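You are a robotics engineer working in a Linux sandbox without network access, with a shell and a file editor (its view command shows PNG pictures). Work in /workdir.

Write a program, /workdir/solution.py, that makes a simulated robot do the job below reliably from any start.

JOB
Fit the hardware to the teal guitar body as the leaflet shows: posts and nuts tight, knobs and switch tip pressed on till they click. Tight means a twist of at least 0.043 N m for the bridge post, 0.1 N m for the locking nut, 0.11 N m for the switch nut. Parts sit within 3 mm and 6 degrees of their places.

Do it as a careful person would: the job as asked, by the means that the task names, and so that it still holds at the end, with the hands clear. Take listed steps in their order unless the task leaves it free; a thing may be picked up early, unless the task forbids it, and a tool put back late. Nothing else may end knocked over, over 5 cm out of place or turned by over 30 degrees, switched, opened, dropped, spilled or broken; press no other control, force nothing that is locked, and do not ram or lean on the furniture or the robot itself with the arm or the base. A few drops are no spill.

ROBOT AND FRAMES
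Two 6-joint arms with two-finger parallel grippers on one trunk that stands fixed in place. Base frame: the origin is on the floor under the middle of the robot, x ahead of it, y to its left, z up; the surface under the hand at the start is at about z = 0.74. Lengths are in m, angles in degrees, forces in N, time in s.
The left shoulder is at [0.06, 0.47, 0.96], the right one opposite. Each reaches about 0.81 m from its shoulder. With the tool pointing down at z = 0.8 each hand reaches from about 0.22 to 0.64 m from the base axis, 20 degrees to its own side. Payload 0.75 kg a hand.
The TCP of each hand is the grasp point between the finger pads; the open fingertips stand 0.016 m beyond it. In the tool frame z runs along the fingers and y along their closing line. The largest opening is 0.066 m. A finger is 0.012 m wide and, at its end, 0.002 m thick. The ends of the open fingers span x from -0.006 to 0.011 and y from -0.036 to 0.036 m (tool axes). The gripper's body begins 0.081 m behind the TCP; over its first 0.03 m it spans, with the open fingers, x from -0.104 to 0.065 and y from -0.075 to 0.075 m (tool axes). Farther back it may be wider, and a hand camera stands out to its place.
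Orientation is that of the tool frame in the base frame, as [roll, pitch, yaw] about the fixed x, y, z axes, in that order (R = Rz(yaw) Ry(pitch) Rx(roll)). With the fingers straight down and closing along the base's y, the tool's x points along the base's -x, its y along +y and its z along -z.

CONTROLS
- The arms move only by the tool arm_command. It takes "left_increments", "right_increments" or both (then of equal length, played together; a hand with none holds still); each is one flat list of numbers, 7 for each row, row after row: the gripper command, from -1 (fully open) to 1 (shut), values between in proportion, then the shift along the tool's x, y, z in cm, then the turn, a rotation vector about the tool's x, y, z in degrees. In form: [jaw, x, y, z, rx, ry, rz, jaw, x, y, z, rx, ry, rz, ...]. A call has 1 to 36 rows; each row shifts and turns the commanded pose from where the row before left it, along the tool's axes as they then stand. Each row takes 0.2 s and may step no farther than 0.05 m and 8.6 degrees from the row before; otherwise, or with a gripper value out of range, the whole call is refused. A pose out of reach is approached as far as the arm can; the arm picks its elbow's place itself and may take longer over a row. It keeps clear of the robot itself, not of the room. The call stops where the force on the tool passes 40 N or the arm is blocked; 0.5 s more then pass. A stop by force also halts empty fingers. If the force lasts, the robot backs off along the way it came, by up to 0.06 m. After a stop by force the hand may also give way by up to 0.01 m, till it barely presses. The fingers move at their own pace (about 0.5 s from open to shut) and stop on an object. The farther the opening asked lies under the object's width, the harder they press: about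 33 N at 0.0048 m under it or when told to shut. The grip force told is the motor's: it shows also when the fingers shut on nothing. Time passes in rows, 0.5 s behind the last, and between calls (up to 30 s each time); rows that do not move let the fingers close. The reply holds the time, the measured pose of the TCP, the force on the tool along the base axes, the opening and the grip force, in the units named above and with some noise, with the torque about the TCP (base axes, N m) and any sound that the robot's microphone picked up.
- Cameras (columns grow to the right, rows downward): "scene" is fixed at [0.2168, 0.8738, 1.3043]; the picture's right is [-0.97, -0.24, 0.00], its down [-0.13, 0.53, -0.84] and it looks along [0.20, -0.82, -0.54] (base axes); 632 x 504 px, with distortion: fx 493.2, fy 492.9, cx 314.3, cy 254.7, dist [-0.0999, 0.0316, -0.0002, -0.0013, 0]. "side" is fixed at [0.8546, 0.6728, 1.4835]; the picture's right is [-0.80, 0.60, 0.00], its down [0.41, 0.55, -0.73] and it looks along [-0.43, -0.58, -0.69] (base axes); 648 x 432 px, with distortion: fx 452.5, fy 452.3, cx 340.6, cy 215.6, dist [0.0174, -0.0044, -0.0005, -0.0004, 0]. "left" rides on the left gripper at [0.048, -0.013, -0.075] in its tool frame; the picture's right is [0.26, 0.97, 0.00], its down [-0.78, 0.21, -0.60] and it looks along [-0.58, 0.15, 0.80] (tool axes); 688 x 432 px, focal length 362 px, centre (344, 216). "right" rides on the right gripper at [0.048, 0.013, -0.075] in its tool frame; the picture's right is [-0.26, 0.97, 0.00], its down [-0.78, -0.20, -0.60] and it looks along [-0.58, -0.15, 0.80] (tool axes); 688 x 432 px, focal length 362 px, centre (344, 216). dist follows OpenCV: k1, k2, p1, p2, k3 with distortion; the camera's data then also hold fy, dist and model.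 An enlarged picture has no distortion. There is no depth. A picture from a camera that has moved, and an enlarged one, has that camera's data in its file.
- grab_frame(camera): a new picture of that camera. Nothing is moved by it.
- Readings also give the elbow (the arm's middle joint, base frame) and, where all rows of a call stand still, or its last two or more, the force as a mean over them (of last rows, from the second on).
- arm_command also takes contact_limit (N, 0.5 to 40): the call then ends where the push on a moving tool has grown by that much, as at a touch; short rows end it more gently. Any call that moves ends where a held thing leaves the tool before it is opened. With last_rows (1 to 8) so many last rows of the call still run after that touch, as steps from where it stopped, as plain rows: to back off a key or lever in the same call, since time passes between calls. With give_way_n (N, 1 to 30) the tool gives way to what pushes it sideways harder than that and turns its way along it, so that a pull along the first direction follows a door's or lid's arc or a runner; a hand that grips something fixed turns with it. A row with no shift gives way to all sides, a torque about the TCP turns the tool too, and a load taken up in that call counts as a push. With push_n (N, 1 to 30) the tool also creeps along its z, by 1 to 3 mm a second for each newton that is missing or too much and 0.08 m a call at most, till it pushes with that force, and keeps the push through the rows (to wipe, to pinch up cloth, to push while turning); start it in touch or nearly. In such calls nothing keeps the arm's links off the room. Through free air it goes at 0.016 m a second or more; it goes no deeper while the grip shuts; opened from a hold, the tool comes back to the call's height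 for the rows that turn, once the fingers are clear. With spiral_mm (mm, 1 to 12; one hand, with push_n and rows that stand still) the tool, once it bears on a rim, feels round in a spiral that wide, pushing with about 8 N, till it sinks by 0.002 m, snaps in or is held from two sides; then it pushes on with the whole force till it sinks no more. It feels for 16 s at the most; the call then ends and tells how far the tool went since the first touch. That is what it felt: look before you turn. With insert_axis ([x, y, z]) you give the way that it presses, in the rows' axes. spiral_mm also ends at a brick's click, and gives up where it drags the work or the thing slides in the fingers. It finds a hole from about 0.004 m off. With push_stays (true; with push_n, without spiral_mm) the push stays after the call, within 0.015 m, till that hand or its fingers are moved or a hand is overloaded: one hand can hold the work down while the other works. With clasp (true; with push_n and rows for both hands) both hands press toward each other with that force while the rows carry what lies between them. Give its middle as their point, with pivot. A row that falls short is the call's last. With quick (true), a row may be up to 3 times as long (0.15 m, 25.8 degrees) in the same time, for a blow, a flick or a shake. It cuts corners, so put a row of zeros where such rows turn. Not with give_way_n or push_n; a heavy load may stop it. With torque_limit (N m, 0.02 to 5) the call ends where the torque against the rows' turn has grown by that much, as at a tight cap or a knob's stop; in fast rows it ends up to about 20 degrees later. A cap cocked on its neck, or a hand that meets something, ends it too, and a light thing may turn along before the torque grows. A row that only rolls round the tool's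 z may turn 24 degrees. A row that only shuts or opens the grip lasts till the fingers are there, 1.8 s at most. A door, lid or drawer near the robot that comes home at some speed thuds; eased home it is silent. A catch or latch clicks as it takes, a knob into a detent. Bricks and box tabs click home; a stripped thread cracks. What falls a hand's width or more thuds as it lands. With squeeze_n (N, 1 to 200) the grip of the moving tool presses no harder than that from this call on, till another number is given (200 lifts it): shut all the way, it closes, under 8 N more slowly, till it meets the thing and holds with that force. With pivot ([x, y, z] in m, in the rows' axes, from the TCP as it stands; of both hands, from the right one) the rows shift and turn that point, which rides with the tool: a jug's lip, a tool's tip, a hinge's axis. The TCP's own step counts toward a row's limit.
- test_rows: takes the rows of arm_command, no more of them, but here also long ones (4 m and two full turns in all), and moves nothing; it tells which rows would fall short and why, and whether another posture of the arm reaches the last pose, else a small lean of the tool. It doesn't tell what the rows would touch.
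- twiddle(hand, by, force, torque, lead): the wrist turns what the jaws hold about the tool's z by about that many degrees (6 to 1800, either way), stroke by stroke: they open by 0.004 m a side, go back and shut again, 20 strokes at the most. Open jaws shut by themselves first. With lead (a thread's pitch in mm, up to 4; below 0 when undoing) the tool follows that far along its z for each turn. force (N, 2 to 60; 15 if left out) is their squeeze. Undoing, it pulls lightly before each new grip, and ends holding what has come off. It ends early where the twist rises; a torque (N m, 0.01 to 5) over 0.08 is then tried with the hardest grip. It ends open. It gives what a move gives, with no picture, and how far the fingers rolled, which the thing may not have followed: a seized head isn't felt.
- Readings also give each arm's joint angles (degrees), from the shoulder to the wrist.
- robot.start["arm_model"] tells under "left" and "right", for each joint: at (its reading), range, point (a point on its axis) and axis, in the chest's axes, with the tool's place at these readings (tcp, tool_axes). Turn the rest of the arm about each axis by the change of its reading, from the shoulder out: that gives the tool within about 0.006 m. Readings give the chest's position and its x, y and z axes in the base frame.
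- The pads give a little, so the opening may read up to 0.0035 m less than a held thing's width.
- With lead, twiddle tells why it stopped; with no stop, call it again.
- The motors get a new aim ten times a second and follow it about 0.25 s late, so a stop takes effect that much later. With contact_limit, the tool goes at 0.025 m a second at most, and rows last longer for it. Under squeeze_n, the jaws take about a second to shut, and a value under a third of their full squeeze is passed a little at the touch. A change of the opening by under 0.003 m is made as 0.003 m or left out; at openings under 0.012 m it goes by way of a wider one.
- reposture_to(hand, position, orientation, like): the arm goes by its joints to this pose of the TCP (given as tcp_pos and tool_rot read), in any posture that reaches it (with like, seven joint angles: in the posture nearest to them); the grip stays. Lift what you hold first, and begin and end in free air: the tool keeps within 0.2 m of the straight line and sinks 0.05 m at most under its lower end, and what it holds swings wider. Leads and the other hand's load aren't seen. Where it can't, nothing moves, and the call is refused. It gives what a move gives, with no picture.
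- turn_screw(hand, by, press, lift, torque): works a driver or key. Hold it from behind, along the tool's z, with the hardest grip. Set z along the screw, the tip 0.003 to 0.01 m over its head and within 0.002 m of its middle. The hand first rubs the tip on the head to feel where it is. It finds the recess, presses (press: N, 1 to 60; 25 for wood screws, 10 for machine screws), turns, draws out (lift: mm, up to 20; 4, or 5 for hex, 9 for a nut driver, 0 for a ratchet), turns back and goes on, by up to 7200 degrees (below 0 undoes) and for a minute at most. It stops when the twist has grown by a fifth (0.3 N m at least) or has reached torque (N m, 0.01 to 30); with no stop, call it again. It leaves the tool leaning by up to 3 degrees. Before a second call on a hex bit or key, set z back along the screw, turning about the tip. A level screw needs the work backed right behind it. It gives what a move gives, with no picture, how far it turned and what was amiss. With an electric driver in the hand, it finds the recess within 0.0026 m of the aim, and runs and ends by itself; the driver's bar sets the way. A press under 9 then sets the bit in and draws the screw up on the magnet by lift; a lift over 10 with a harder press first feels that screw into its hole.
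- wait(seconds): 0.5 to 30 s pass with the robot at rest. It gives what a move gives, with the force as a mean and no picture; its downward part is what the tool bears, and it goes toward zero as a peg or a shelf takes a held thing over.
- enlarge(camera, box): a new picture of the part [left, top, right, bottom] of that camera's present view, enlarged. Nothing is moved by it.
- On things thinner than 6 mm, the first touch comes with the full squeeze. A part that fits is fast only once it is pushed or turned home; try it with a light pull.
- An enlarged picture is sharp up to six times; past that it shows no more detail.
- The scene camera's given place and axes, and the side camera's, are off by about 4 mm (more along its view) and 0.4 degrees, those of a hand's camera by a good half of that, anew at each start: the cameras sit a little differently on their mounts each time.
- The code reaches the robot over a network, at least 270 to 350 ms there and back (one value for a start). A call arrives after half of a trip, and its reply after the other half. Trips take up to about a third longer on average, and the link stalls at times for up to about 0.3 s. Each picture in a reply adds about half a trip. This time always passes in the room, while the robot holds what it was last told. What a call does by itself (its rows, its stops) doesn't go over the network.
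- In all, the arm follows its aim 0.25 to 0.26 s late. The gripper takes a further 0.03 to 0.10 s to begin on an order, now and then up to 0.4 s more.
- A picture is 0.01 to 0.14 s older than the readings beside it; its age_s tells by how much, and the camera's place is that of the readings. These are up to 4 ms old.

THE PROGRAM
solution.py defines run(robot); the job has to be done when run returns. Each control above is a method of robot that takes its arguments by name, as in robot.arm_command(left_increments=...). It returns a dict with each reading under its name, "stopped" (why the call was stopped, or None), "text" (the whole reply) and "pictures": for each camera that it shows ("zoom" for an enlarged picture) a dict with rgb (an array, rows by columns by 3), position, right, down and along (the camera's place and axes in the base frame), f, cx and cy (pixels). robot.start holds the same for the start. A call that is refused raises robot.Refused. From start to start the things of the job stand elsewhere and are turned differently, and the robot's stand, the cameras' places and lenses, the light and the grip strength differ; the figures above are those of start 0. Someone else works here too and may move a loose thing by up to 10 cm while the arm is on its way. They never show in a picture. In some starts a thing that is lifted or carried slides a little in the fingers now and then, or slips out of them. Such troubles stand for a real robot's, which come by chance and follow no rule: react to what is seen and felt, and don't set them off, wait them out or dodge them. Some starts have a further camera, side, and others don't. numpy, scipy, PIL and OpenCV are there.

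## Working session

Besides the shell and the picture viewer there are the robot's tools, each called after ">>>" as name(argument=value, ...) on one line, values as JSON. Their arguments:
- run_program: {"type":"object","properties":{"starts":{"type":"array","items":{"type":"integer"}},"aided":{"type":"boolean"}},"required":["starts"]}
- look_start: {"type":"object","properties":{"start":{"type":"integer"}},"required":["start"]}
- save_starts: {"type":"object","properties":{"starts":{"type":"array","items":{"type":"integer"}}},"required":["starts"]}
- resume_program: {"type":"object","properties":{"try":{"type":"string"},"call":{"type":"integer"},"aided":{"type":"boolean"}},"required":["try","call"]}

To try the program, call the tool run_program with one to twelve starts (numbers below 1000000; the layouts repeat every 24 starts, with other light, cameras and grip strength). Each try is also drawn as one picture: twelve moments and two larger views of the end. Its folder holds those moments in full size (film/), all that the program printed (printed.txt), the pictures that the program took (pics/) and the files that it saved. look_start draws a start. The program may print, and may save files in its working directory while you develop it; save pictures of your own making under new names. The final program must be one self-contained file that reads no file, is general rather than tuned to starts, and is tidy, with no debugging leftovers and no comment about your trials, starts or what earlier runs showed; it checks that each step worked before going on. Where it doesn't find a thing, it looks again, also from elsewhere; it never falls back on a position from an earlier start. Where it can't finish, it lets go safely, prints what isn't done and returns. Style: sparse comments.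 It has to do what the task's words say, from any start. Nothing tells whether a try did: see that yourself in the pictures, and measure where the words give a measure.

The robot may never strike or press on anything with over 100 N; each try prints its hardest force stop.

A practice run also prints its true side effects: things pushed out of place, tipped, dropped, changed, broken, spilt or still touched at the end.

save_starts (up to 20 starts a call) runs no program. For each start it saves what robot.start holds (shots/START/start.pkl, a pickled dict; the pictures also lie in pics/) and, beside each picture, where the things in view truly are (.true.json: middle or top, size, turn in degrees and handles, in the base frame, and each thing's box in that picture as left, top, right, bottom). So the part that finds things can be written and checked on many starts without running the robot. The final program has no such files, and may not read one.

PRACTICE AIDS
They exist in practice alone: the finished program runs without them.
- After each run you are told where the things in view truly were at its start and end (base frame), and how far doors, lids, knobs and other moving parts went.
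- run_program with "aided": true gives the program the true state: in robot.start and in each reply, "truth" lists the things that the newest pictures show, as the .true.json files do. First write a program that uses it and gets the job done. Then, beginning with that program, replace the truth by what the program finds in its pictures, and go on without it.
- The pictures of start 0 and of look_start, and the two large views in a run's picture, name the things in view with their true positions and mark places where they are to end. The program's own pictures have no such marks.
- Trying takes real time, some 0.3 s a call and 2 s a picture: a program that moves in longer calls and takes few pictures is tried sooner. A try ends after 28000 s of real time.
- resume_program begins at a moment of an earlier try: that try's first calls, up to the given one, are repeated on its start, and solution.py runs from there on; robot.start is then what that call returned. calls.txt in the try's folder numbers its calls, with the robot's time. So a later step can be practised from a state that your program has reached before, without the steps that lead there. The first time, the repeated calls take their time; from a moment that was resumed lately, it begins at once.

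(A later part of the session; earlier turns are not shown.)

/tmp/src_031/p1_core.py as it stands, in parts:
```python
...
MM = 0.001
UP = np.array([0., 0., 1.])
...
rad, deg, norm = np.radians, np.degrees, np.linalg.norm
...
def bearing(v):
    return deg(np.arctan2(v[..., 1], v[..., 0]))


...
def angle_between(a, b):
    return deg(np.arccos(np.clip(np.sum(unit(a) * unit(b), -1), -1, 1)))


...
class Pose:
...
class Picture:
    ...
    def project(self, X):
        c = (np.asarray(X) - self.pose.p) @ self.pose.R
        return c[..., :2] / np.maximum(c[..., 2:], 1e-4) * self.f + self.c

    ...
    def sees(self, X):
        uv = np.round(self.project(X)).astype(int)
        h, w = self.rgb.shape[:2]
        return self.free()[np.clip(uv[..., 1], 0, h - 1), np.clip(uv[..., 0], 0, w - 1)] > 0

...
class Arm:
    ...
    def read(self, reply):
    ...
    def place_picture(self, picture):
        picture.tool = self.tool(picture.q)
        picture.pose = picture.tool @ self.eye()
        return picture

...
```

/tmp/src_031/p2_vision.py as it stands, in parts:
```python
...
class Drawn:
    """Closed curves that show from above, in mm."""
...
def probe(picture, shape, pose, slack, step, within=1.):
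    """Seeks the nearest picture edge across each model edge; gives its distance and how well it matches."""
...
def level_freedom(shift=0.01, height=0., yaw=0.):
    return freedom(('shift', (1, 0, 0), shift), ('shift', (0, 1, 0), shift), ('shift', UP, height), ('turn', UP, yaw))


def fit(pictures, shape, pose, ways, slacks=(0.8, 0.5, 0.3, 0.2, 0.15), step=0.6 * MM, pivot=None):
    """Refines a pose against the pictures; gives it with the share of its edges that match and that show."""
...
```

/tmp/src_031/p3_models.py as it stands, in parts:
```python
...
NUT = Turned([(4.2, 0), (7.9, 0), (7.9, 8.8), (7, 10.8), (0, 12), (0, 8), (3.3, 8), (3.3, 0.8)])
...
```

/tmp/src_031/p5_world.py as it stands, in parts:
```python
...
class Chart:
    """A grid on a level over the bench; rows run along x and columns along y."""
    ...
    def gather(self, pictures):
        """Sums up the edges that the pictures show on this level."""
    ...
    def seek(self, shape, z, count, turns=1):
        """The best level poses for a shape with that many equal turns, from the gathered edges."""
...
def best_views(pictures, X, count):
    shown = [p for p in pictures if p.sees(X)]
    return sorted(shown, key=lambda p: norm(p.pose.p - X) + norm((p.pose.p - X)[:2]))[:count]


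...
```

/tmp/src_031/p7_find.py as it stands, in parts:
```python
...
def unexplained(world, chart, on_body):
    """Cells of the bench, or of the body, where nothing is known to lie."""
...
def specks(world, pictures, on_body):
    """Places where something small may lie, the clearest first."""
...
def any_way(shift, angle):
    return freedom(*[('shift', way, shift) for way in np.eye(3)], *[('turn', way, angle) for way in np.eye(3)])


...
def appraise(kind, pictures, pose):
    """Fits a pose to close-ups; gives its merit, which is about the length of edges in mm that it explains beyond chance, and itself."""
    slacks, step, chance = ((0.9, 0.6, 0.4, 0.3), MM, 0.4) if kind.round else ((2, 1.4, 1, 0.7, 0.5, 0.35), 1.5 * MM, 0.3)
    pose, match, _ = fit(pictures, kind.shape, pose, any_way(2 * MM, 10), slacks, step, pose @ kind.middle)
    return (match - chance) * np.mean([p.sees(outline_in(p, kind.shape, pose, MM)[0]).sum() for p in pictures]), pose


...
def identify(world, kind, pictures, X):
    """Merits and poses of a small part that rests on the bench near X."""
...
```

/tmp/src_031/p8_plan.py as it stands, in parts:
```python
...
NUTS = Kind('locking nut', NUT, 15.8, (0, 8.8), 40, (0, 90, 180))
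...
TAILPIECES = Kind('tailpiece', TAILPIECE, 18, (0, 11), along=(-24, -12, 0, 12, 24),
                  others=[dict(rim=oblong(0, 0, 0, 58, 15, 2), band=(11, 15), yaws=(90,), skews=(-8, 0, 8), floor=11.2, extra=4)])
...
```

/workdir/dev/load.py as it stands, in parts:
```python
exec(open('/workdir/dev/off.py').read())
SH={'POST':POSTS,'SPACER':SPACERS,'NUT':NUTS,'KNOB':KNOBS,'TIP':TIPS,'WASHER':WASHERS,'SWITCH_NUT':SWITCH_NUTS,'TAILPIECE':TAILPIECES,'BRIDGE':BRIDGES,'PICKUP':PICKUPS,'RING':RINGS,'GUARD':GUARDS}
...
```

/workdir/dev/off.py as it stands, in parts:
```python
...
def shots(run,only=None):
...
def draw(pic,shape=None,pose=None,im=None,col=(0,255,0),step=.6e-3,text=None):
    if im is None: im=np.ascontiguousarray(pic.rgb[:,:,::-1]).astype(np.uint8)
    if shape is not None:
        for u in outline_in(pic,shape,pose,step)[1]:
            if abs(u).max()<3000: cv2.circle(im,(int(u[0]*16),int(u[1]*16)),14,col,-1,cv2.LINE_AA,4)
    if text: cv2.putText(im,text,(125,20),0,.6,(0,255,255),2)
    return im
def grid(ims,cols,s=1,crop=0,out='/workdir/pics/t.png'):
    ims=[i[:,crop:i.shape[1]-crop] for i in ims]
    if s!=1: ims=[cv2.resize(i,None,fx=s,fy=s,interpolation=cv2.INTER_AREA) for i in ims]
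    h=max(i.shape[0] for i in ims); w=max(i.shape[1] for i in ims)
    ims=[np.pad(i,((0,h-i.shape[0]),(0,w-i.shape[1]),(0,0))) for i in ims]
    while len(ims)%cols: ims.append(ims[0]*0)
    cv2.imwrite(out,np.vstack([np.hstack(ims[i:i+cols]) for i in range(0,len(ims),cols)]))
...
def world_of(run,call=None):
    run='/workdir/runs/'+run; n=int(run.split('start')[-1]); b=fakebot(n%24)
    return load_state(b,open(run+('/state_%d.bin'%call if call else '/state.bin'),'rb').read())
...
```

```bash
cd /workdir && cat src/p2*.py src/p3*.py
```

```text
# ---------------------------------------------------------------- edge models

class Turned:
    """A solid of revolution, from its outline of (radius, height) in mm, walked with the inside on the left."""

    def __init__(self, outline, faint=()):
        self.outline = np.array(outline, float) * MM
        self.faint, self.cache = faint, {}
        self.radius, self.height = self.outline.max(0)
        self.solid = np.zeros((600, 250), np.uint8)
        cv2.fillPoly(self.solid, [np.round(self.outline * 1e4 + [10, 100]).astype(np.int32)], 1)
        self.solid[:, :11] = self.solid[:, 11:12]
        self.solid = cv2.erode(self.solid, np.ones((3, 3), np.uint8))
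        r, z = resample(self.outline, 0.7 * MM)[0].T
        self.cloud = np.vstack([circle(0, 0, z, r, 8 + int(9000 * r)) for r, z in zip(r, z)])
        self.corners = np.vstack([circle(0, 0, z, r, 12) for r, z in cv2.convexHull(np.float32(self.outline))[:, 0] if r > 0])

    def edges(self, eye, step):
        """Points and tangents of the creases and silhouettes that show from eye."""
        eye = eye - UP * self.height / 2
        key = tilt, far, step = 4 * round(deg(np.arctan2(np.hypot(*eye[:2]), eye[2])) / 4), round(np.log2(norm(eye))), step
        if key not in self.cache:
            self.cache[key] = self.trace(about(1, rad(tilt)) @ UP * 2. ** far + UP * self.height / 2, step)
        return self.cache[key] @ about(2, -np.arctan2(eye[1], eye[0]))

    def trace(self, eye, step):
        points, tangents = [], []
        for i, ((r, z), (r1, z1)) in enumerate(zip(self.outline, np.roll(self.outline, -1, 0))):
            if r > 0:
                a = np.linspace(0, 2 * np.pi, max(8, int(2 * np.pi * r / step)), endpoint=False)
                if i in self.faint:
                    out, (r0, z0) = eye[0] * np.cos(a) + eye[1] * np.sin(a) - r, self.outline[i - 1]
                    a = a[(out * (z - z0) > (eye[2] - z) * (r - r0)) != (out * (z1 - z) > (eye[2] - z) * (r1 - r))]
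                points.append(np.c_[r * np.cos(a), r * np.sin(a), np.full(len(a), z)])
                tangents.append(np.c_[-np.sin(a), np.cos(a), 0 * a])
            if z1 - z > 0.9 * MM and r > 0:
                c = (r + (r1 - r) / (z1 - z) * (eye[2] - z)) / max(norm(eye[:2]), 1e-6)
                n = max(1, int(np.hypot(r1 - r, z1 - z) / step))
                for side in (-1, 1) if abs(c) < 1 else ():
                    out = heading(bearing(eye) + side * deg(np.arccos(c)))
                    foot, along = out * r + UP * z, out * (r1 - r) + UP * (z1 - z)
                    points.append(foot + along * (np.arange(n)[:, None] + 0.5) / n)
                    tangents.append(np.tile(unit(along), (n, 1)))
        edges = np.array([np.vstack(points), np.vstack(tangents)])
        return edges[:, ~self.hides(edges[0], eye)]

    def hides(self, points, eye):
        march = np.r_[0.2, 0.4, 0.7, np.arange(1, 36, 0.7)] * MM
        X = points[:, None] + unit(eye - points)[:, None] * march[:, None]
        r = np.clip(np.hypot(X[..., 0], X[..., 1]) * 1e4 + 10.5, 0, 249).astype(int)
        return self.solid[np.clip(X[..., 2] * 1e4 + 100.5, 0, 599).astype(int), r].any(1)


class Drawn:
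    """Closed curves that show from above, in mm."""

    def __init__(self, *curves):
        self.curves, self.cache = curves, {}

    def edges(self, eye, step):
        if step not in self.cache:
            self.cache[step] = np.hstack([resample(np.array(c) * MM, step) for c in self.curves])
        return self.cache[step]


class Flat(Drawn):
    """A flat thing: its outline at the top, further tiers of its body, and other curves that show on it."""

    def __init__(self, outline, *marks, tiers=()):
        super().__init__(outline, *tiers, *marks)
        self.tops = [np.array(c) * MM for c in (outline, *tiers)]
        self.radius, self.height = norm(self.tops[0][:, :2], axis=1).max(), self.tops[-1][0, 2]
        self.cloud = np.vstack([filled(c) for c in self.tops])


class Plate(Flat):
    """A flat part as it shows from any side; a wall's far rim shows where it faces the eye by more than glance."""

    def __init__(self, outline, *marks, tiers=(), holes=(), windows=(), dots=(), glance=0.65):
        super().__init__(outline, *holes, *windows, *marks, tiers=tiers)
        self.faces = [(c, UP, i <= len(tiers)) for i, c in enumerate(self.curves)] + [(level(c, 0), -UP, False) for c in holes]
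        self.faces += [(level(c, 0), -UP, True) for c in (outline, *[w[::-1] for w in windows])]
        self.faces += [(c * (1, side, 1), (0, side, 0), False) for c in dots for side in (1, -1)]
        self.glance, self.rim, rim = glance, resample(self.tops[0], 0.7 * MM), resample(self.tops[0], 6 * MM)[0]
        self.cloud = np.vstack([self.cloud, filled(level(self.tops[0], 0)), *[level(self.rim[0], z) for z in np.arange(0, rim[0, 2], 0.7 * MM)]])
        self.corners = np.vstack([rim, level(rim, 0), *[resample(c, 6 * MM)[0] for c in self.tops[1:]]])

    def edges(self, eye, step):
        if step not in self.cache:
            found = [(*resample(np.array(c) * MM, step), face, wall) for c, face, wall in self.faces]
            self.cache[step] = np.hstack([(p, t, 0 * p + face, np.cross(t, UP) * wall) for p, t, face, wall in found])
        points, _, face, wall = edges = self.cache[step]
        view = unit(eye - points)
        seen = (np.sum(face * view, 1) > 0.3 * (face[:, 2] == 0)) | (np.sum(wall * view, 1) > self.glance)
        rim, view = self.rim[0], unit(eye - self.rim[0])
        facing = np.sum(self.rim[1][:, ::-1][:, 1:] * (1, -1) * view[:, :2], 1) > 0
        ends = rim[(facing != np.roll(facing, 1)) & (abs(view[:, 2]) < np.sqrt(1 - self.glance ** 2))]
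        upright = (ends * (1, 1, 0) + np.arange(step / 2, rim[0, 2], step)[:, None, None] * UP).reshape(-1, 3)
        return np.hstack([edges[:2, seen], (upright, 0 * upright + UP)])


class Group:
    """Shapes at their places, in mm."""

    def __init__(self, *members):
        self.members = [(shape, np.array(at, float) * MM) for shape, at in members]

    def edges(self, eye, step):
        found = []
        for shape, at in self.members:
            points, tangents = shape.edges(eye - at, step)
            edges = np.c_[points + at, tangents]
            for other, there in self.members:
                if isinstance(other, Turned) and there is not at and norm((there - at)[:2]) < 10 * MM:
                    edges = edges[~other.hides(edges[:, :3] - there, eye - there)]
            found.append(edges)
        return np.split(np.vstack(found), 2, 1)


class Above:
    """What shows of a shape above a height in mm."""

    def __init__(self, shape, z):
        self.shape, self.z = shape, z * MM

    def edges(self, eye, step):
        edges = np.array(self.shape.edges(eye, step))
        return edges[:, edges[0, :, 2] > self.z]


def resample(curve, step):
    """Evenly spaced points and tangents of a closed curve."""
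    closed = np.vstack([curve, curve[:1]])
    run = np.r_[0, np.cumsum(norm(np.diff(closed, axis=0), axis=1))]
    n = max(6, int(run[-1] / step))
    s = (np.arange(n) + 0.5) * run[-1] / n
    i = np.searchsorted(run, s) - 1
    along = unit(closed[i + 1] - closed[i])
    return closed[i] + along * (s - run[i])[:, None], along


def filled(curve, step=0.7 * MM):
    """Points that cover the inside of a level curve."""
    low = curve.min(0)
    cells = np.round((curve - low)[:, 1::-1] / step).astype(np.int32)
    inside = np.argwhere(cv2.fillPoly(np.zeros(cells.max(0)[::-1] + 1, np.uint8), [cells], 1))
    return low + np.c_[inside, 0 * inside[:, 0]] * step


def level(points, z):
    return np.c_[np.array(points, float)[:, :2], np.full(len(points), z)]


def circle(x, y, z, r, n=32):
    a = np.linspace(0, 2 * np.pi, n, endpoint=False)
    return np.c_[x + r * np.cos(a), y + r * np.sin(a), 0 * a + z]


def oblong(x, y, z, length, width, corner):
    a = rad(np.arange(4)[:, None] * 90 + np.linspace(0, 90, 9)).ravel()
    sx, sy = np.repeat([1, -1, -1, 1], 9), np.repeat([1, 1, -1, -1], 9)
    points = np.c_[x + sx * (length / 2 - corner) + corner * np.cos(a), y + sy * (width / 2 - corner) + corner * np.sin(a), 0 * a + z]
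    return points[norm(points - np.roll(points, 1, 0), axis=1) > 1e-6]


# ---------------------------------------------------------------- fitting

def edge_strength(tensor, nx, ny):
    across = tensor[..., 0] * nx * nx + 2 * tensor[..., 1] * nx * ny + tensor[..., 2] * ny * ny
    along = tensor[..., 0] + tensor[..., 2] - across
    return np.maximum(np.sqrt(np.maximum(across, 0)) - 1.5 * np.sqrt(np.maximum(along, 0)), 0)


def saturate(strength):
    return strength ** 2 / (strength ** 2 + 3.)


def outline_in(picture, shape, pose, step):
    """The model's edge points in the room and in the picture, with their normals there."""
    points, tangents = shape.edges(pose.inv @ picture.pose.p, step)
    X = pose @ points
    uv = picture.project(X)
    t = unit(picture.project(X + tangents @ pose.R.T * 1e-4) - uv)
    return X, uv, np.c_[t[:, 1], -t[:, 0]]


def probe(picture, shape, pose, slack, step, within=1.):
    """Seeks the nearest picture edge across each model edge; gives its distance and how well it matches."""
    small = picture.shrunk(slack / 1.6 / picture.grain(pose.p))
    X, uv, n = outline_in(small, shape, pose, step)
    seen = small.sees(X) & (norm(X - picture.pose.p, axis=1) < within)
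    X, uv, n = X[seen], uv[seen], n[seen]
    if len(X) < 6:
        return None
    grain = (X - small.pose.p) @ small.pose.axis / small.f
    spread = max(slack / np.median(grain), 0.7)
    offsets = np.linspace(-3, 3, 19) * spread
    taps = (uv[:, None] + n[:, None] * offsets[:, None]).astype(np.float32)
    s = edge_strength(cv2.remap(small.tensor, taps, None, cv2.INTER_LINEAR), n[:, :1], n[:, 1:])
    a, b, c = s[:, :-2], s[:, 1:-1], s[:, 2:]
    d = offsets[1:-1] + spread / 3 * np.clip(0.5 * (a - c) / np.minimum(a - 2 * b + c, -1e-6), -0.5, 0.5)
    match = saturate(b) * ((b >= a) & (b >= c)) * np.exp(-0.5 * (d / spread) ** 2)
    i = np.arange(len(X)), match.argmax(1)
    across = n @ small.pose.R[:, :2].T
    rays = X - small.pose.p
    slope = across - small.pose.axis * (np.sum(across * rays, 1) / (rays @ small.pose.axis))[:, None]
    return X, slope, d[i] * grain, match[i], seen.mean()


def freedom(*ways):
    """Rows of (shift, turn) that a fit may use, each scaled to one standard deviation."""
    return np.array([np.r_[way * size, 0, 0, 0] if kind == 'shift' else np.r_[0, 0, 0, way * rad(size)]
                     for kind, way, size in ((k, np.array(w, float), s) for k, w, s in ways)])


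def level_freedom(shift=0.01, height=0., yaw=0.):
    return freedom(('shift', (1, 0, 0), shift), ('shift', (0, 1, 0), shift), ('shift', UP, height), ('turn', UP, yaw))


def fit(pictures, shape, pose, ways, slacks=(0.8, 0.5, 0.3, 0.2, 0.15), step=0.6 * MM, pivot=None):
    """Refines a pose against the pictures; gives it with the share of its edges that match and that show."""
    start, x = pose, np.zeros(len(ways))
    pivot = start.p if pivot is None else pivot
    for slack in [*slacks, slacks[-1]]:
        found = [f for f in (probe(p, shape, pose, slack * MM, step) for p in pictures) if f]
        if not found:
            return start, 0., 0.
        X, slope, d, match = (np.concatenate([f[k] for f in found]) for k in range(4))
        A = np.c_[slope, np.cross(X - pivot - (x @ ways)[:3], slope)] @ ways.T
        dx = np.zeros(len(ways))
        for _ in range(3):
            w = match / (1 + ((d - A @ dx) / (0.6 * slack * MM)) ** 2) / (2 * slack * MM) ** 2
            dx = np.linalg.solve(A.T * w @ A + np.eye(len(ways)), A.T @ (w * d) - x)
        x += dx
        move = x @ ways
        pose = start.turned(turn(move[3:]), pivot) + move[:3]
    return pose, float(match.mean()), float(np.mean([f[4] for f in found]))


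def responses(small):
    """For twelve directions, how much more of an edge each pixel shows than its surroundings."""
    if 'responses' not in small.levels:
        maps = np.float32([saturate(edge_strength(small.tensor, np.cos(a), np.sin(a))) for a in np.arange(12) * np.pi / 12])
        maps = np.where(small.free() > 0, maps - cv2.blur(maps.mean(0), (7, 7)), np.float32(0.12))
        small.levels['responses'] = np.pad(maps, ((0, 0), (100, 100), (100, 100)), constant_values=0.05)
    return small.levels['responses']


def scores(small, uv, normals, r):
    """The summed response under these edge pixels, for each shift of up to r pixels."""
    windows = np.lib.stride_tricks.sliding_window_view(responses(small), (2 * r + 1,) * 2, (1, 2))
    u, v = np.clip(np.round(uv).astype(int) + 100 - r, 0, np.array(windows.shape[2:0:-1]) - 1).T
    return windows[np.round(np.arctan2(normals[:, 1], normals[:, 0]) * 12 / np.pi).astype(int) % 12, v, u].sum(0)


def slide(picture, shape, pose, reach, grain=0.45 * MM, step=1. * MM):
    """Slides the model's picture about by up to reach; gives the best score and the pose on the same level."""
    small = picture.shrunk(grain / picture.grain(pose.p))
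    X, uv, n = outline_in(small, shape, pose, step)
    r = int(min(reach / small.grain(pose.p), 48)) + 1
    _, best, _, at = cv2.minMaxLoc(scores(small, uv, n, r))
    middle = X.mean(0)
    moved = small.on_level(small.project(middle) + at - r, middle[2])
    return best / len(X), pose + (moved - middle)


# ---------------------------------------------------------------- shapes

PAD = np.array([3.3, 0, 16.4]) * MM


def blade(depth):
    """Corners of a finger's section at a depth from its end, in mm, for the finger on the tool's +y side."""
    return [(x, y, 16.4 - depth) for x in (-1.8 - 0.355 * depth, 8.3 + 0.19 * depth) for y in (0.09 * depth, 1.5 + 0.47 * depth)]


def both_fingers(points, opening):
    return [np.array(points) * MM * (1, side, 1) + (0, side * opening / 2, 0) for side in (-1, 1)]


def finger_hulls(opening):
    knuckle = [(x, y, z) for x, z in ((16, -28), (25, -40), (29, -46), (29, -56), (-24, -50), (0, -62)) for y in (4.5, 28)]
    return both_fingers(blade(-0.4) + blade(66), opening - 0.5 * MM) + both_fingers(knuckle, opening)


def box(x, y, z, step):
    axes = [np.linspace(a, b, 2 + int((b - a) / step)) for a, b in (x, y, z)]
    points = np.array(list(itertools.product(*axes)))
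    return points[((points == points.min(0)) | (points == points.max(0))).any(1)]


FINGERTIP = np.vstack([resample(np.array(blade(d))[[0, 1, 3, 2]], 2.8)[0] for d in (0, 2, 5, 8, 12, 16, 21, 26)] + [blade(0)])
FINGER = np.vstack([blade(d) for d in range(0, 67, 11)] + [box((-24, 29), (5, 28), (-56, -46), 14), [(25, 16, -40)]])
HAND = MM * np.vstack([box((-25, 25), (-76, 76), (-105, -79), 16), box((-104, -25), (-25, 25), (-140, -97), 16),
                       box((-22, 22), (-34, 34), (-24, 1), 15) @ about(1, rad(-37)).T + (48, 0, -75),
                       box((-30, 30), (-35, 35), (-230, -130), 30)])

POST = Turned([(0, 0), (1.8, 0), (2.7, 1.3), (2.7, 8), (7.9, 8), (7.9, 12), (2, 12), (2, 20.4), (1, 22), (0, 22)], (2, 7))
SPACER = Turned([(4.2, 0), (7, 0), (7, 7.6), (6.6, 8), (4.2, 8), (3.5, 7.3), (3.5, 0.7)])
NUT = Turned([(4.2, 0), (7.9, 0), (7.9, 8.8), (7, 10.8), (0, 12), (0, 8), (3.3, 8), (3.3, 0.8)])
KNOB = Turned([(4.2, 0), (12.4, 0), (12.4, 10.4), (11.5, 13.1), (7.6, 14), (0, 14), (0, 9), (3.3, 9), (3.3, 0.8)])
TIP = Turned([(2.9, 0), (4.5, 0), (4.5, 8.7), (4.85, 13), (3.5, 15.8), (0, 16.6), (0, 8), (2.1, 8), (2.1, 0.8)], (3,))
WASHER = Turned([(6.5, 0), (17, 0), (17, 1.5), (16.7, 1.8), (6.8, 1.8), (6.4, 1.4)])
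WASHER.cloud += UP * 1.5 * MM  # a thin part that the fingers must stay well above
SWITCH_NUT = Turned([(7.1, 0), (9.5, 0), (9.5, 5.7), (9.2, 6), (7.1, 6), (6.35, 5.3), (6.35, 0.7)])
TAILPIECE = Plate(oblong(0, 0, 11, 100.6, 18, 9), oblong(0, 0, 11, 59.4, 16.2, 3), tiers=[oblong(0, 0, 15, 54.4, 11.1, 1.5)],
                  holes=[circle(x, 0, 11, 3.7) for x in (-41, 41)], dots=[circle(10.35 * i - 25.9, 6, 9, 1.5)[:, [0, 2, 1]] for i in range(6)])
BRIDGE = Plate(oblong(0, 0, 9, 86.6, 13.7, 6.85), oblong(0, 0, 9, 62.6, 8.8, 0.01),
               *[oblong(10.4 * i - 26, 2.1 - 2.1 * (i % 3), 12, 8.6, 2.8, 0.3) for i in range(6)], holes=[circle(x, 0, 9, 2.6) for x in (-37, 37)])
PICKUP = Plate(oblong(0, 0, 25.2, 70, 38, 3), *[circle(10.2 * i - 25.5, y, 26, 2.3) for i in range(6) for y in (-9, 9)],
               tiers=[oblong(0, 0, 26, 68.4, 36.4, 2.5)])
RING = Plate(oblong(0, 0, 8, 89, 46, 3), oblong(0, 0, 8, 72, 40.2, 3.5), windows=[oblong(0, 0, 7.3, 70.7, 38.9, 3.2)], glance=0.1)
GUARD_OUTLINE = 1.008 * np.array([
    (63.6, -4.9), (63.1, 2.3), (61.9, 9.7), (60.6, 14.5), (58.9, 17.9), (56.1, 19), (52.5, 19.7), (44, 20.6), (24.4, 21.5),
    (4.3, 21.9), (-17.6, 21.9), (-31.3, 21.6), (-44, 20.9), (-53.3, 19.8), (-56.9, 18.9), (-58.9, 17.8), (-60.2, 13.4),
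    (-59.7, 7.9), (-58.3, 3.7), (-56.1, -0.3), (-53.7, -3.4), (-49.1, -7.8), (-44.4, -11.1), (-36.7, -14.3), (-30.3, -16),
    (-18.6, -18.1), (-2, -20.2), (22.5, -22.6), (38.9, -24.2), (46.1, -24.3), (53.4, -23), (57.2, -21.2), (61, -17.4),
    (62.7, -13.7), (63.5, -9.4)])
GUARD = Plate(level(GUARD_OUTLINE, 3), holes=[circle(-46, 4.3, 3, 2.5), circle(46, -4.3, 3, 2.5)], glance=0.1)
STAND = [Flat(oblong(0, 0, -10, 92, 48, 0.5)), *[Flat(oblong(x, 0, 0, 8, 36, 0.5)) for x in (-35, 35)]]

BUSHING = Turned([(3.3, 0), (5.87, 0), (5.87, 2.5), (5.4, 3), (4.35, 3), (3.3, 1.8)], (0,))
STUD = Turned([(0, 0), (3.03, 0), (3.03, 23.8), (2, 25), (0, 25)])
SHAFT = Turned([(0, 2.5), (3, 2.5), (3, 11.3), (2, 13), (0, 13)], (2,))
HEXAGON = Flat(circle(0, 0, 2.5, 6.25, 6))
POT = Group((SHAFT, (0, 0, 0)), (HEXAGON, (0, 0, 0)))
GUARD_PIN = Turned([(0, 0), (5, 0), (5, 8), (2, 8), (2, 13.5), (1.05, 15.2), (0, 15.2)], (4,))
SWITCH = Turned([(0, 0), (6, 0), (6, 4.4), (5, 5.5), (5, 7), (1.8, 7), (1.8, 19.8), (1, 21), (0, 21)], (5, 6))
CAVITY = Drawn(oblong(0, 0, 0, 71.8, 39.8, 3.5))
SOCKET = Turned([(3.5, 0), (6, 0), (6, 9.8), (5.8, 10), (4.2, 10), (3.5, 9.3)])

# The body's own frame lies on its top between the bushings, with y toward its tail.
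BODY_OUTLINE = level([
    (-113, 153), (-128, 140), (-144, 116), (-150, 97), (-153, 80), (-153, 50), (-146, 21), (-134, -7), (-114, -36), (-105, -57),
    (-103, -78), (-106, -104), (-118, -146), (-121, -166), (-121, -183), (-116, -195), (-108, -204), (-101, -206), (-91, -206),
    (-71, -194), (-54, -195), (-42, -204), (-35, -220), (-30, -243), (26, -243), (57, -253), (77, -253), (94, -248), (103, -241),
    (112, -230), (117, -217), (118, -202), (113, -176), (93, -126), (91, -115), (92, -98), (97, -77), (102, -67), (133, -21),
    (147, 11), (151, 29), (152, 60), (149, 77), (140, 98), (131, 112), (116, 125), (97, 136), (72, 144), (-8, 159), (-45, 165),
    (-72, 165), (-97, 160)], 0) + (1.2, -0.6, 0)
BODY_DEPTH = 49 * MM
BUSHINGS = [(37, 0, 0), (-37, 0, 0)]
STUDS = [(41, 44, 0), (-41, 44, 0)]
POTS = [(-74, 126, 0), (-110, 88, 0), (-118, 37, 0), (-98, -11, 0)]
GUARD_PINS = [(-70, -62, 0), (-78, -154, 0)]
CAVITIES = [(0, -46, 0), (0, -144, 0)]
SWITCHES = [(76, -209, 0)]
HOLLOWS = [*[oblong(x, y, -11, 71, 39, 3) for x, y, z in CAVITIES], oblong(0, -211, -16, 58, 72, 3)]
FIXTURES = [(shape, at) for shape, places in ((BUSHING, BUSHINGS), (STUD, STUDS), (POT, POTS), (GUARD_PIN, GUARD_PINS),
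                                              (CAVITY, CAVITIES), (SWITCH, SWITCHES)) for at in places]
BODY = Group((Drawn(BODY_OUTLINE), (0, 0, 0)), *[(CAVITY, at) for at in CAVITIES], *[(BUSHING, at) for at in BUSHINGS],
             *[(HEXAGON, at) for at in POTS])

# The mat's own frame lies on its top under the washer's stand.
MAT_OUTLINE = oblong(0, 56, 0, 290, 170, 0.1)
MAT_DEPTH = 10 * MM
SOCKETS = [(-58, 0, 0), (-116, 0, 0)]
MAT = Drawn(MAT_OUTLINE, circle(0, 0, 9.8, 17), circle(58, 0, 14, 9.3), *[circle(x, y, 10, 6) for x, y, z in SOCKETS])
MAT_STANDS = [(Flat(circle(0, 0, 8, r), tiers=[circle(0, 0, top, 5)]), (x, 0, 0)) for x, r, top in ((0, 11, 10), (58, 9, 12))]
MAT_SOLIDS = [*[(SOCKET, at) for at in SOCKETS], *MAT_STANDS, (Flat(circle(0, 0, 8, 2)), (116, 0, 0)),
              *[(Flat(circle(0, 0, 7, 3)), (x, y, 0)) for x in (0, 58) for y in (56, 112)]]
MAT_MARKS = [*[(SOCKET, at) for at in SOCKETS], (WASHER, (0, 0, 8)), (SWITCH_NUT, (58, 0, 8))]
CRADLE_PEG = Flat(circle(0, 0, -16, 7))
BODY_SOLIDS = [*[(shape, at) for shape, at in FIXTURES if isinstance(shape, Turned)], *[(s, at) for s in (SHAFT, HEXAGON) for at in POTS],
               *[(CRADLE_PEG, at) for at in ((0, 162, 0), (-110, 162, 0), (91, 146, 0), (-131, -22, 0), (70, -256, 0))]]
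```

```bash
cd /workdir && cat > dev/wide.py <<'EOF'
exec(open('/workdir/dev/off.py').read())
def wides(run,call=None,name='survey',lo=0,hi=1e9):
    w=world_of(run,call); P=[p for p in shots('/workdir/runs/'+run,[name]) if abs(p.f-362)<3 and lo<=p.call<=hi]
    for p in P: p.arm=getattr(w.bot,p.side); p.arm.place_picture(p)
    return w,P
def crop(p,X,half=40,k=4,gamma=.7):
    u,v=np.round(p.project(X)).astype(int); im=cv2.getRectSubPix(np.ascontiguousarray(p.rgb[:,:,::-1]),(2*half,2*half),(float(u),float(v)))
    im=cv2.resize(im,None,fx=k,fy=k,interpolation=cv2.INTER_CUBIC); im=np.uint8(255*(im/255)**gamma); cv2.putText(im,'%d'%p.i,(3,14),0,.5,(0,255,255),1); return im
EOF
cat > /tmp/a.py <<'EOF'
exec(open('/workdir/dev/wide.py').read())
ims=[]
for run,X in (('031_start40',(.345,-.44,.75)),('031_start69',(.697,-.382,.75))):
    w,P=wides(run); X=np.array(X); print(len(P))
    ims+=[crop(p,X,80,2) for p in best_views(P,X,5)]
for run,X in (('031_start40',(.326,.43,.746)),('031_start71',(.728,.221,.746)),('031_start63',(.69,.146,.746))):
    w,P=wides(run); X=np.array(X); print(len(P))
    v=[crop(p,X,40,4) for p in best_views(P,X,5)]; ims+=v+[v[0]*0]*(5-len(v))
grid(ims,5,.9)
EOF
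OMP_NUM_THREADS=1 python /tmp/a.py
```

```text
36
36
36
36
36
```

View /workdir/pics/t.png

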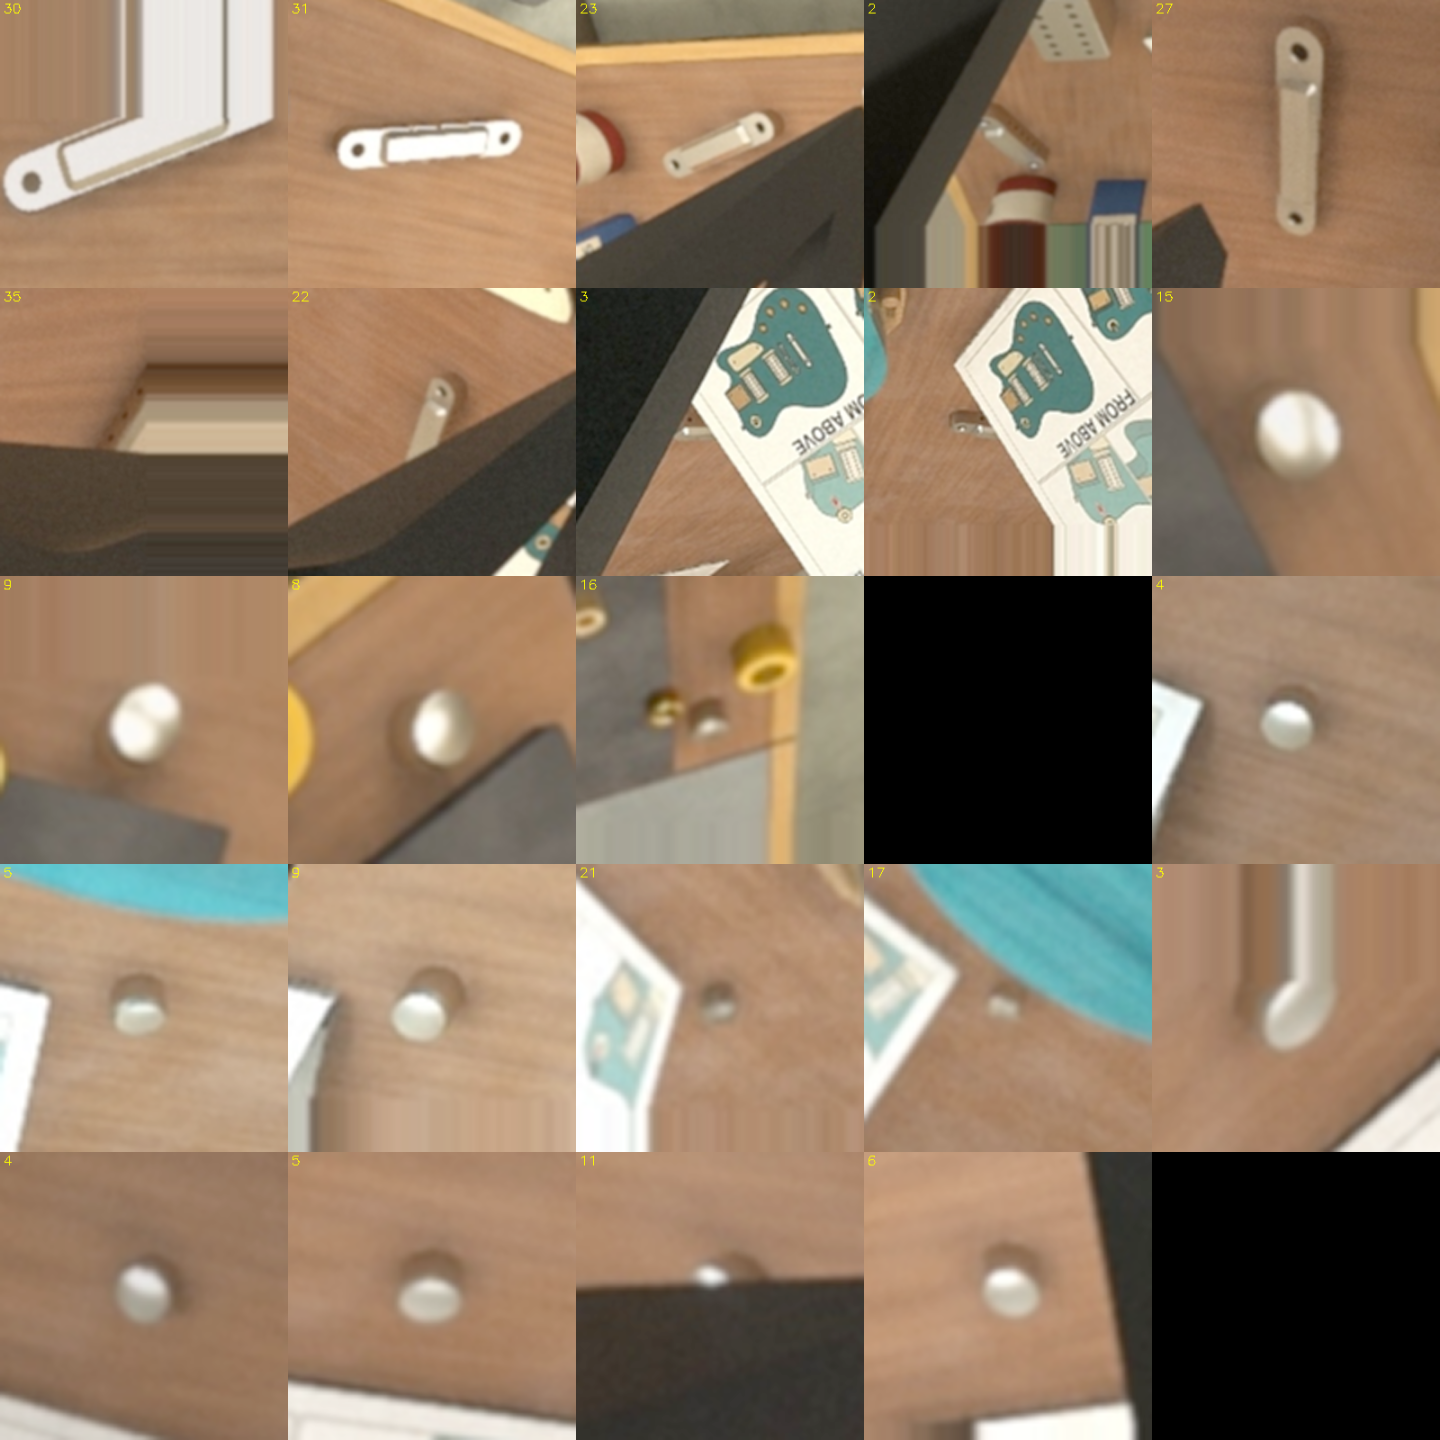

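```bash
cd /workdir && cat > /tmp/a.py <<'EOF'
exec(open('/workdir/dev/wide.py').read())
for run,X in (('031_start40',(.345,-.44,.75)),('031_start69',(.697,-.382,.75))):
    w,P=wides(run); X=np.array(X); kind=TAILPIECES; z=w.table; shape=kind.shape
    chart = Chart(z + shape.curves[0][0][2] * MM, 2 * MM, (0.2, -0.8), (0.88, 0.6)).gather(P)
    chart.tensor *= unexplained(w, chart, False)[..., None]
    for pose in chart.seek(Drawn(shape.curves[0]), z, 8, kind.turns):
        views = best_views(P, pose.p, 5); ways = level_freedom(0.004, 0.0004, 3)
        r=[fit(views, shape, pose + pose.R[:, 0] * shift, ways, (2, 1.4, 1, 0.7, 0.5), 1.5 * MM) for shift in (0, -4 * MM, 4 * MM)]
        b=max(r,key=lambda f:f[1])
        print(run,pose.p/MM,round(bearing(pose.R[:,0])),[round(x[1],2) for x in r],[(v.i,round(float(probe(v,shape,b[0],.5*MM,1.5*MM)[3].mean()),2)) for v in views if probe(v,shape,b[0],.5*MM,1.5*MM)])
for run,X in (('031_start40',(.326,.43,.746)),('031_start71',(.728,.221,.746)),('031_start63',(.69,.146,.746))):
    w,P=wides(run); X=np.array(X)
    parts=w.parts; w.parts=[p for p in parts if not p.kind.round]
    S=specks(w,P,False); print(run,len(S),[(i,np.round(s/MM),round(norm((s-X)[:2])/MM)) for i,s in enumerate(S) if norm(s-X)<.03])
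    C=[p for p in shots('/workdir/runs/'+run,['examine']) if p.sees(X)]
    print([(p.i,p.call,np.round(p.project(X))) for p in C])
EOF
OMP_NUM_THREADS=1 python /tmp/a.py
```

```text
031_start40 [ 344.   -440.    740.33] 109 [0.41, 0.39, 0.39] [(30, 0.49), (31, 0.58), (23, 0.31), (2, 0.27)]
031_start40 [ 728.   -756.    740.33] 88 [0.3, 0.31, 0.3] [(35, 0.28), (34, 0.31), (29, 0.32), (28, 0.39), (1, 0.14)]
031_start40 [398.   464.   740.33] 3 [0.18, 0.19, 0.17] [(14, 0.2), (9, 0.25), (8, 0.15), (10, 0.16), (16, 0.25)]
031_start40 [434.   466.   740.33] 3 [0.12, 0.12, 0.12] [(14, 0.21), (9, 0.21), (8, 0.03), (10, 0.08), (5, 0.16)]
031_start40 [462.   466.   740.33] 177 [0.13, 0.13, 0.13] [(14, 0.17), (13, 0.26), (8, 0.05), (10, 0.07), (5, 0.16)]
031_start40 [348.   462.   740.33] 0 [0.28, 0.27, 0.29] [(15, 0.23), (9, 0.32), (8, 0.37), (10, 0.26), (16, 0.25)]
031_start40 [572.   462.   740.33] 180 [0.2, 0.19, 0.19] [(12, 0.19), (14, 0.0), (13, 0.33), (9, 0.28), (10, 0.09)]
031_start40 [536.   464.   740.33] 180 [0.18, 0.19, 0.18] [(14, 0.01), (13, 0.34), (9, 0.23), (10, 0.09), (5, 0.21)]
031_start69 [342.   366.   740.35] 180 [0.23, 0.23, 0.23] [(9, 0.22), (8, 0.4), (0, 0.28), (16, 0.07)]
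031_start69 [ 696.   -380.    740.35] 173 [0.28, 0.23, 0.24] [(27, 0.55), (35, 0.52), (22, 0.13), (3, 0.16), (2, 0.21)]
031_start69 [510.   366.   740.35] 180 [0.28, 0.28, 0.28] [(9, 0.22), (6, 0.31), (12, 0.35), (10, 0.28), (5, 0.26)]
031_start69 [ 248.   -412.    740.35] 92 [0.13, 0.13, 0.13] [(24, 0.15), (31, 0.22), (23, 0.06)]
031_start69 [ 246.   -380.    740.35] 92 [0.13, 0.12, 0.13] [(24, 0.19), (23, 0.07)]
031_start69 [654.   -60.   740.35] 85 [0.2, 0.2, 0.19] [(19, 0.18), (3, 0.13), (18, 0.11), (20, 0.28), (21, 0.32)]
031_start69 [250.   322.   740.35] 92 [0.13, 0.14, 0.13] [(8, 0.21), (0, 0.17), (16, 0.06)]
031_start69 [650.   -86.   740.35] 81 [0.21, 0.21, 0.21] [(19, 0.22), (20, 0.31), (21, 0.35), (18, 0.09), (3, 0.15)]
031_start40 45 [(5, array([330., 424., 746.]), 7), (35, array([346., 450., 756.]), 28)]
[(41, 165, array([364., 168.])), (43, 168, array([ 36., 407.])), (50, 177, array([524., 371.])), (55, 182, array([378., 240.])), (56, 183, array([37., 30.])), (70, 202, array([80., 58.])), (71, 203, array([299., 202.])), (75, 208, array([334., 369.])), (81, 218, array([498.,  56.])), (179, 691, array([365., 169.])), (184, 698, array([311., 177.])), (185, 700, array([304., 255.]))]
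031_start71 71 [(6, array([724., 223., 746.]), 5)]
[]
031_start63 114 [(8, array([685., 152., 745.]), 7)]
[(47, 176, array([305., 225.])), (70, 207, array([386., 201.])), (73, 211, array([376., 157.])), (214, 1048, array([372., 217.])), (216, 1052, array([366., 189.])), (217, 1054, array([309., 215.]))]
```

```bash
cd /workdir && cat > /tmp/a.py <<'EOF'
exec(open('/workdir/dev/wide.py').read())
ims=[]
for run,X,X0,idx in (('031_start40',(.326,.43,.746),(.330,.424,.746),[(41,55,75),(179,184,185)]),('031_start63',(.69,.146,.746),(.685,.152,.745),[(47,70,73),(214,216,217)])):
    w=world_of(run); X=np.array(X); A={p.i:p for p in shots('/workdir/runs/'+run,['examine'])}
    for ii in idx:
        P=[A[i] for i in ii]
        f=identify(w,NUTS,P,np.array(X0)); print(run,[(round(m,1),np.round(p@NUTS.middle/MM),round(angle_between(p.axis,UP))) for m,p in f])
        m,p=appraise(NUTS,P,Pose((*X[:2],w.table))); print('  true',m,np.round(p@NUTS.middle/MM),round(angle_between(p.axis,UP)),fit(P,NUT,p,any_way(1e-5,.01),(.3,),MM)[1:],NUTS.sure)
        ims+=[np.uint8(255*(draw(q,NUT,p,step=2e-3)/255)**.8) for q in P]
grid(ims,3,1,120)
EOF
OMP_NUM_THREADS=1 python /tmp/a.py
```

```text
031_start40 [(np.float64(12.0), array([327., 429., 746.]), 1), (np.float64(-17.0), array([328., 429., 745.]), 179), (np.float64(-30.0), array([326., 429., 745.]), 177), (np.float64(-34.8), array([328., 432., 748.]), 90)]
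  true -11.190942979411277 [327. 429. 747.] 7 (0.3398524851740529, 0.979002624671916) 17.5
031_start40 [(np.float64(34.8), array([327., 429., 746.]), 1), (np.float64(-9.9), array([327., 429., 745.]), 176), (np.float64(-22.0), array([327., 429., 745.]), 174), (np.float64(-26.6), array([329., 430., 748.]), 88)]
  true 6.674848604306257 [327. 429. 746.] 7 (0.5130729724722293, 1.0) 17.5
031_start63 [(np.float64(-2.0), array([689., 147., 744.]), 2), (np.float64(-26.7), array([689., 147., 743.]), 174), (np.float64(-30.0), array([688., 148., 743.]), 174), (np.float64(-38.5), array([692., 149., 747.]), 85)]
  true -1.1494005887168166 [690. 147. 745.] 4 (0.39246718680907744, 1.0) 17.5
031_start63 [(np.float64(-6.8), array([690., 148., 745.]), 2), (np.float64(-27.3), array([690., 149., 744.]), 172), (np.float64(-28.7), array([690., 144., 749.]), 92), (np.float64(-32.4), array([689., 149., 744.]), 178)]
  true -5.47420157348646 [690. 146. 745.] 2 (0.3514274646603696, 1.0) 17.5
```

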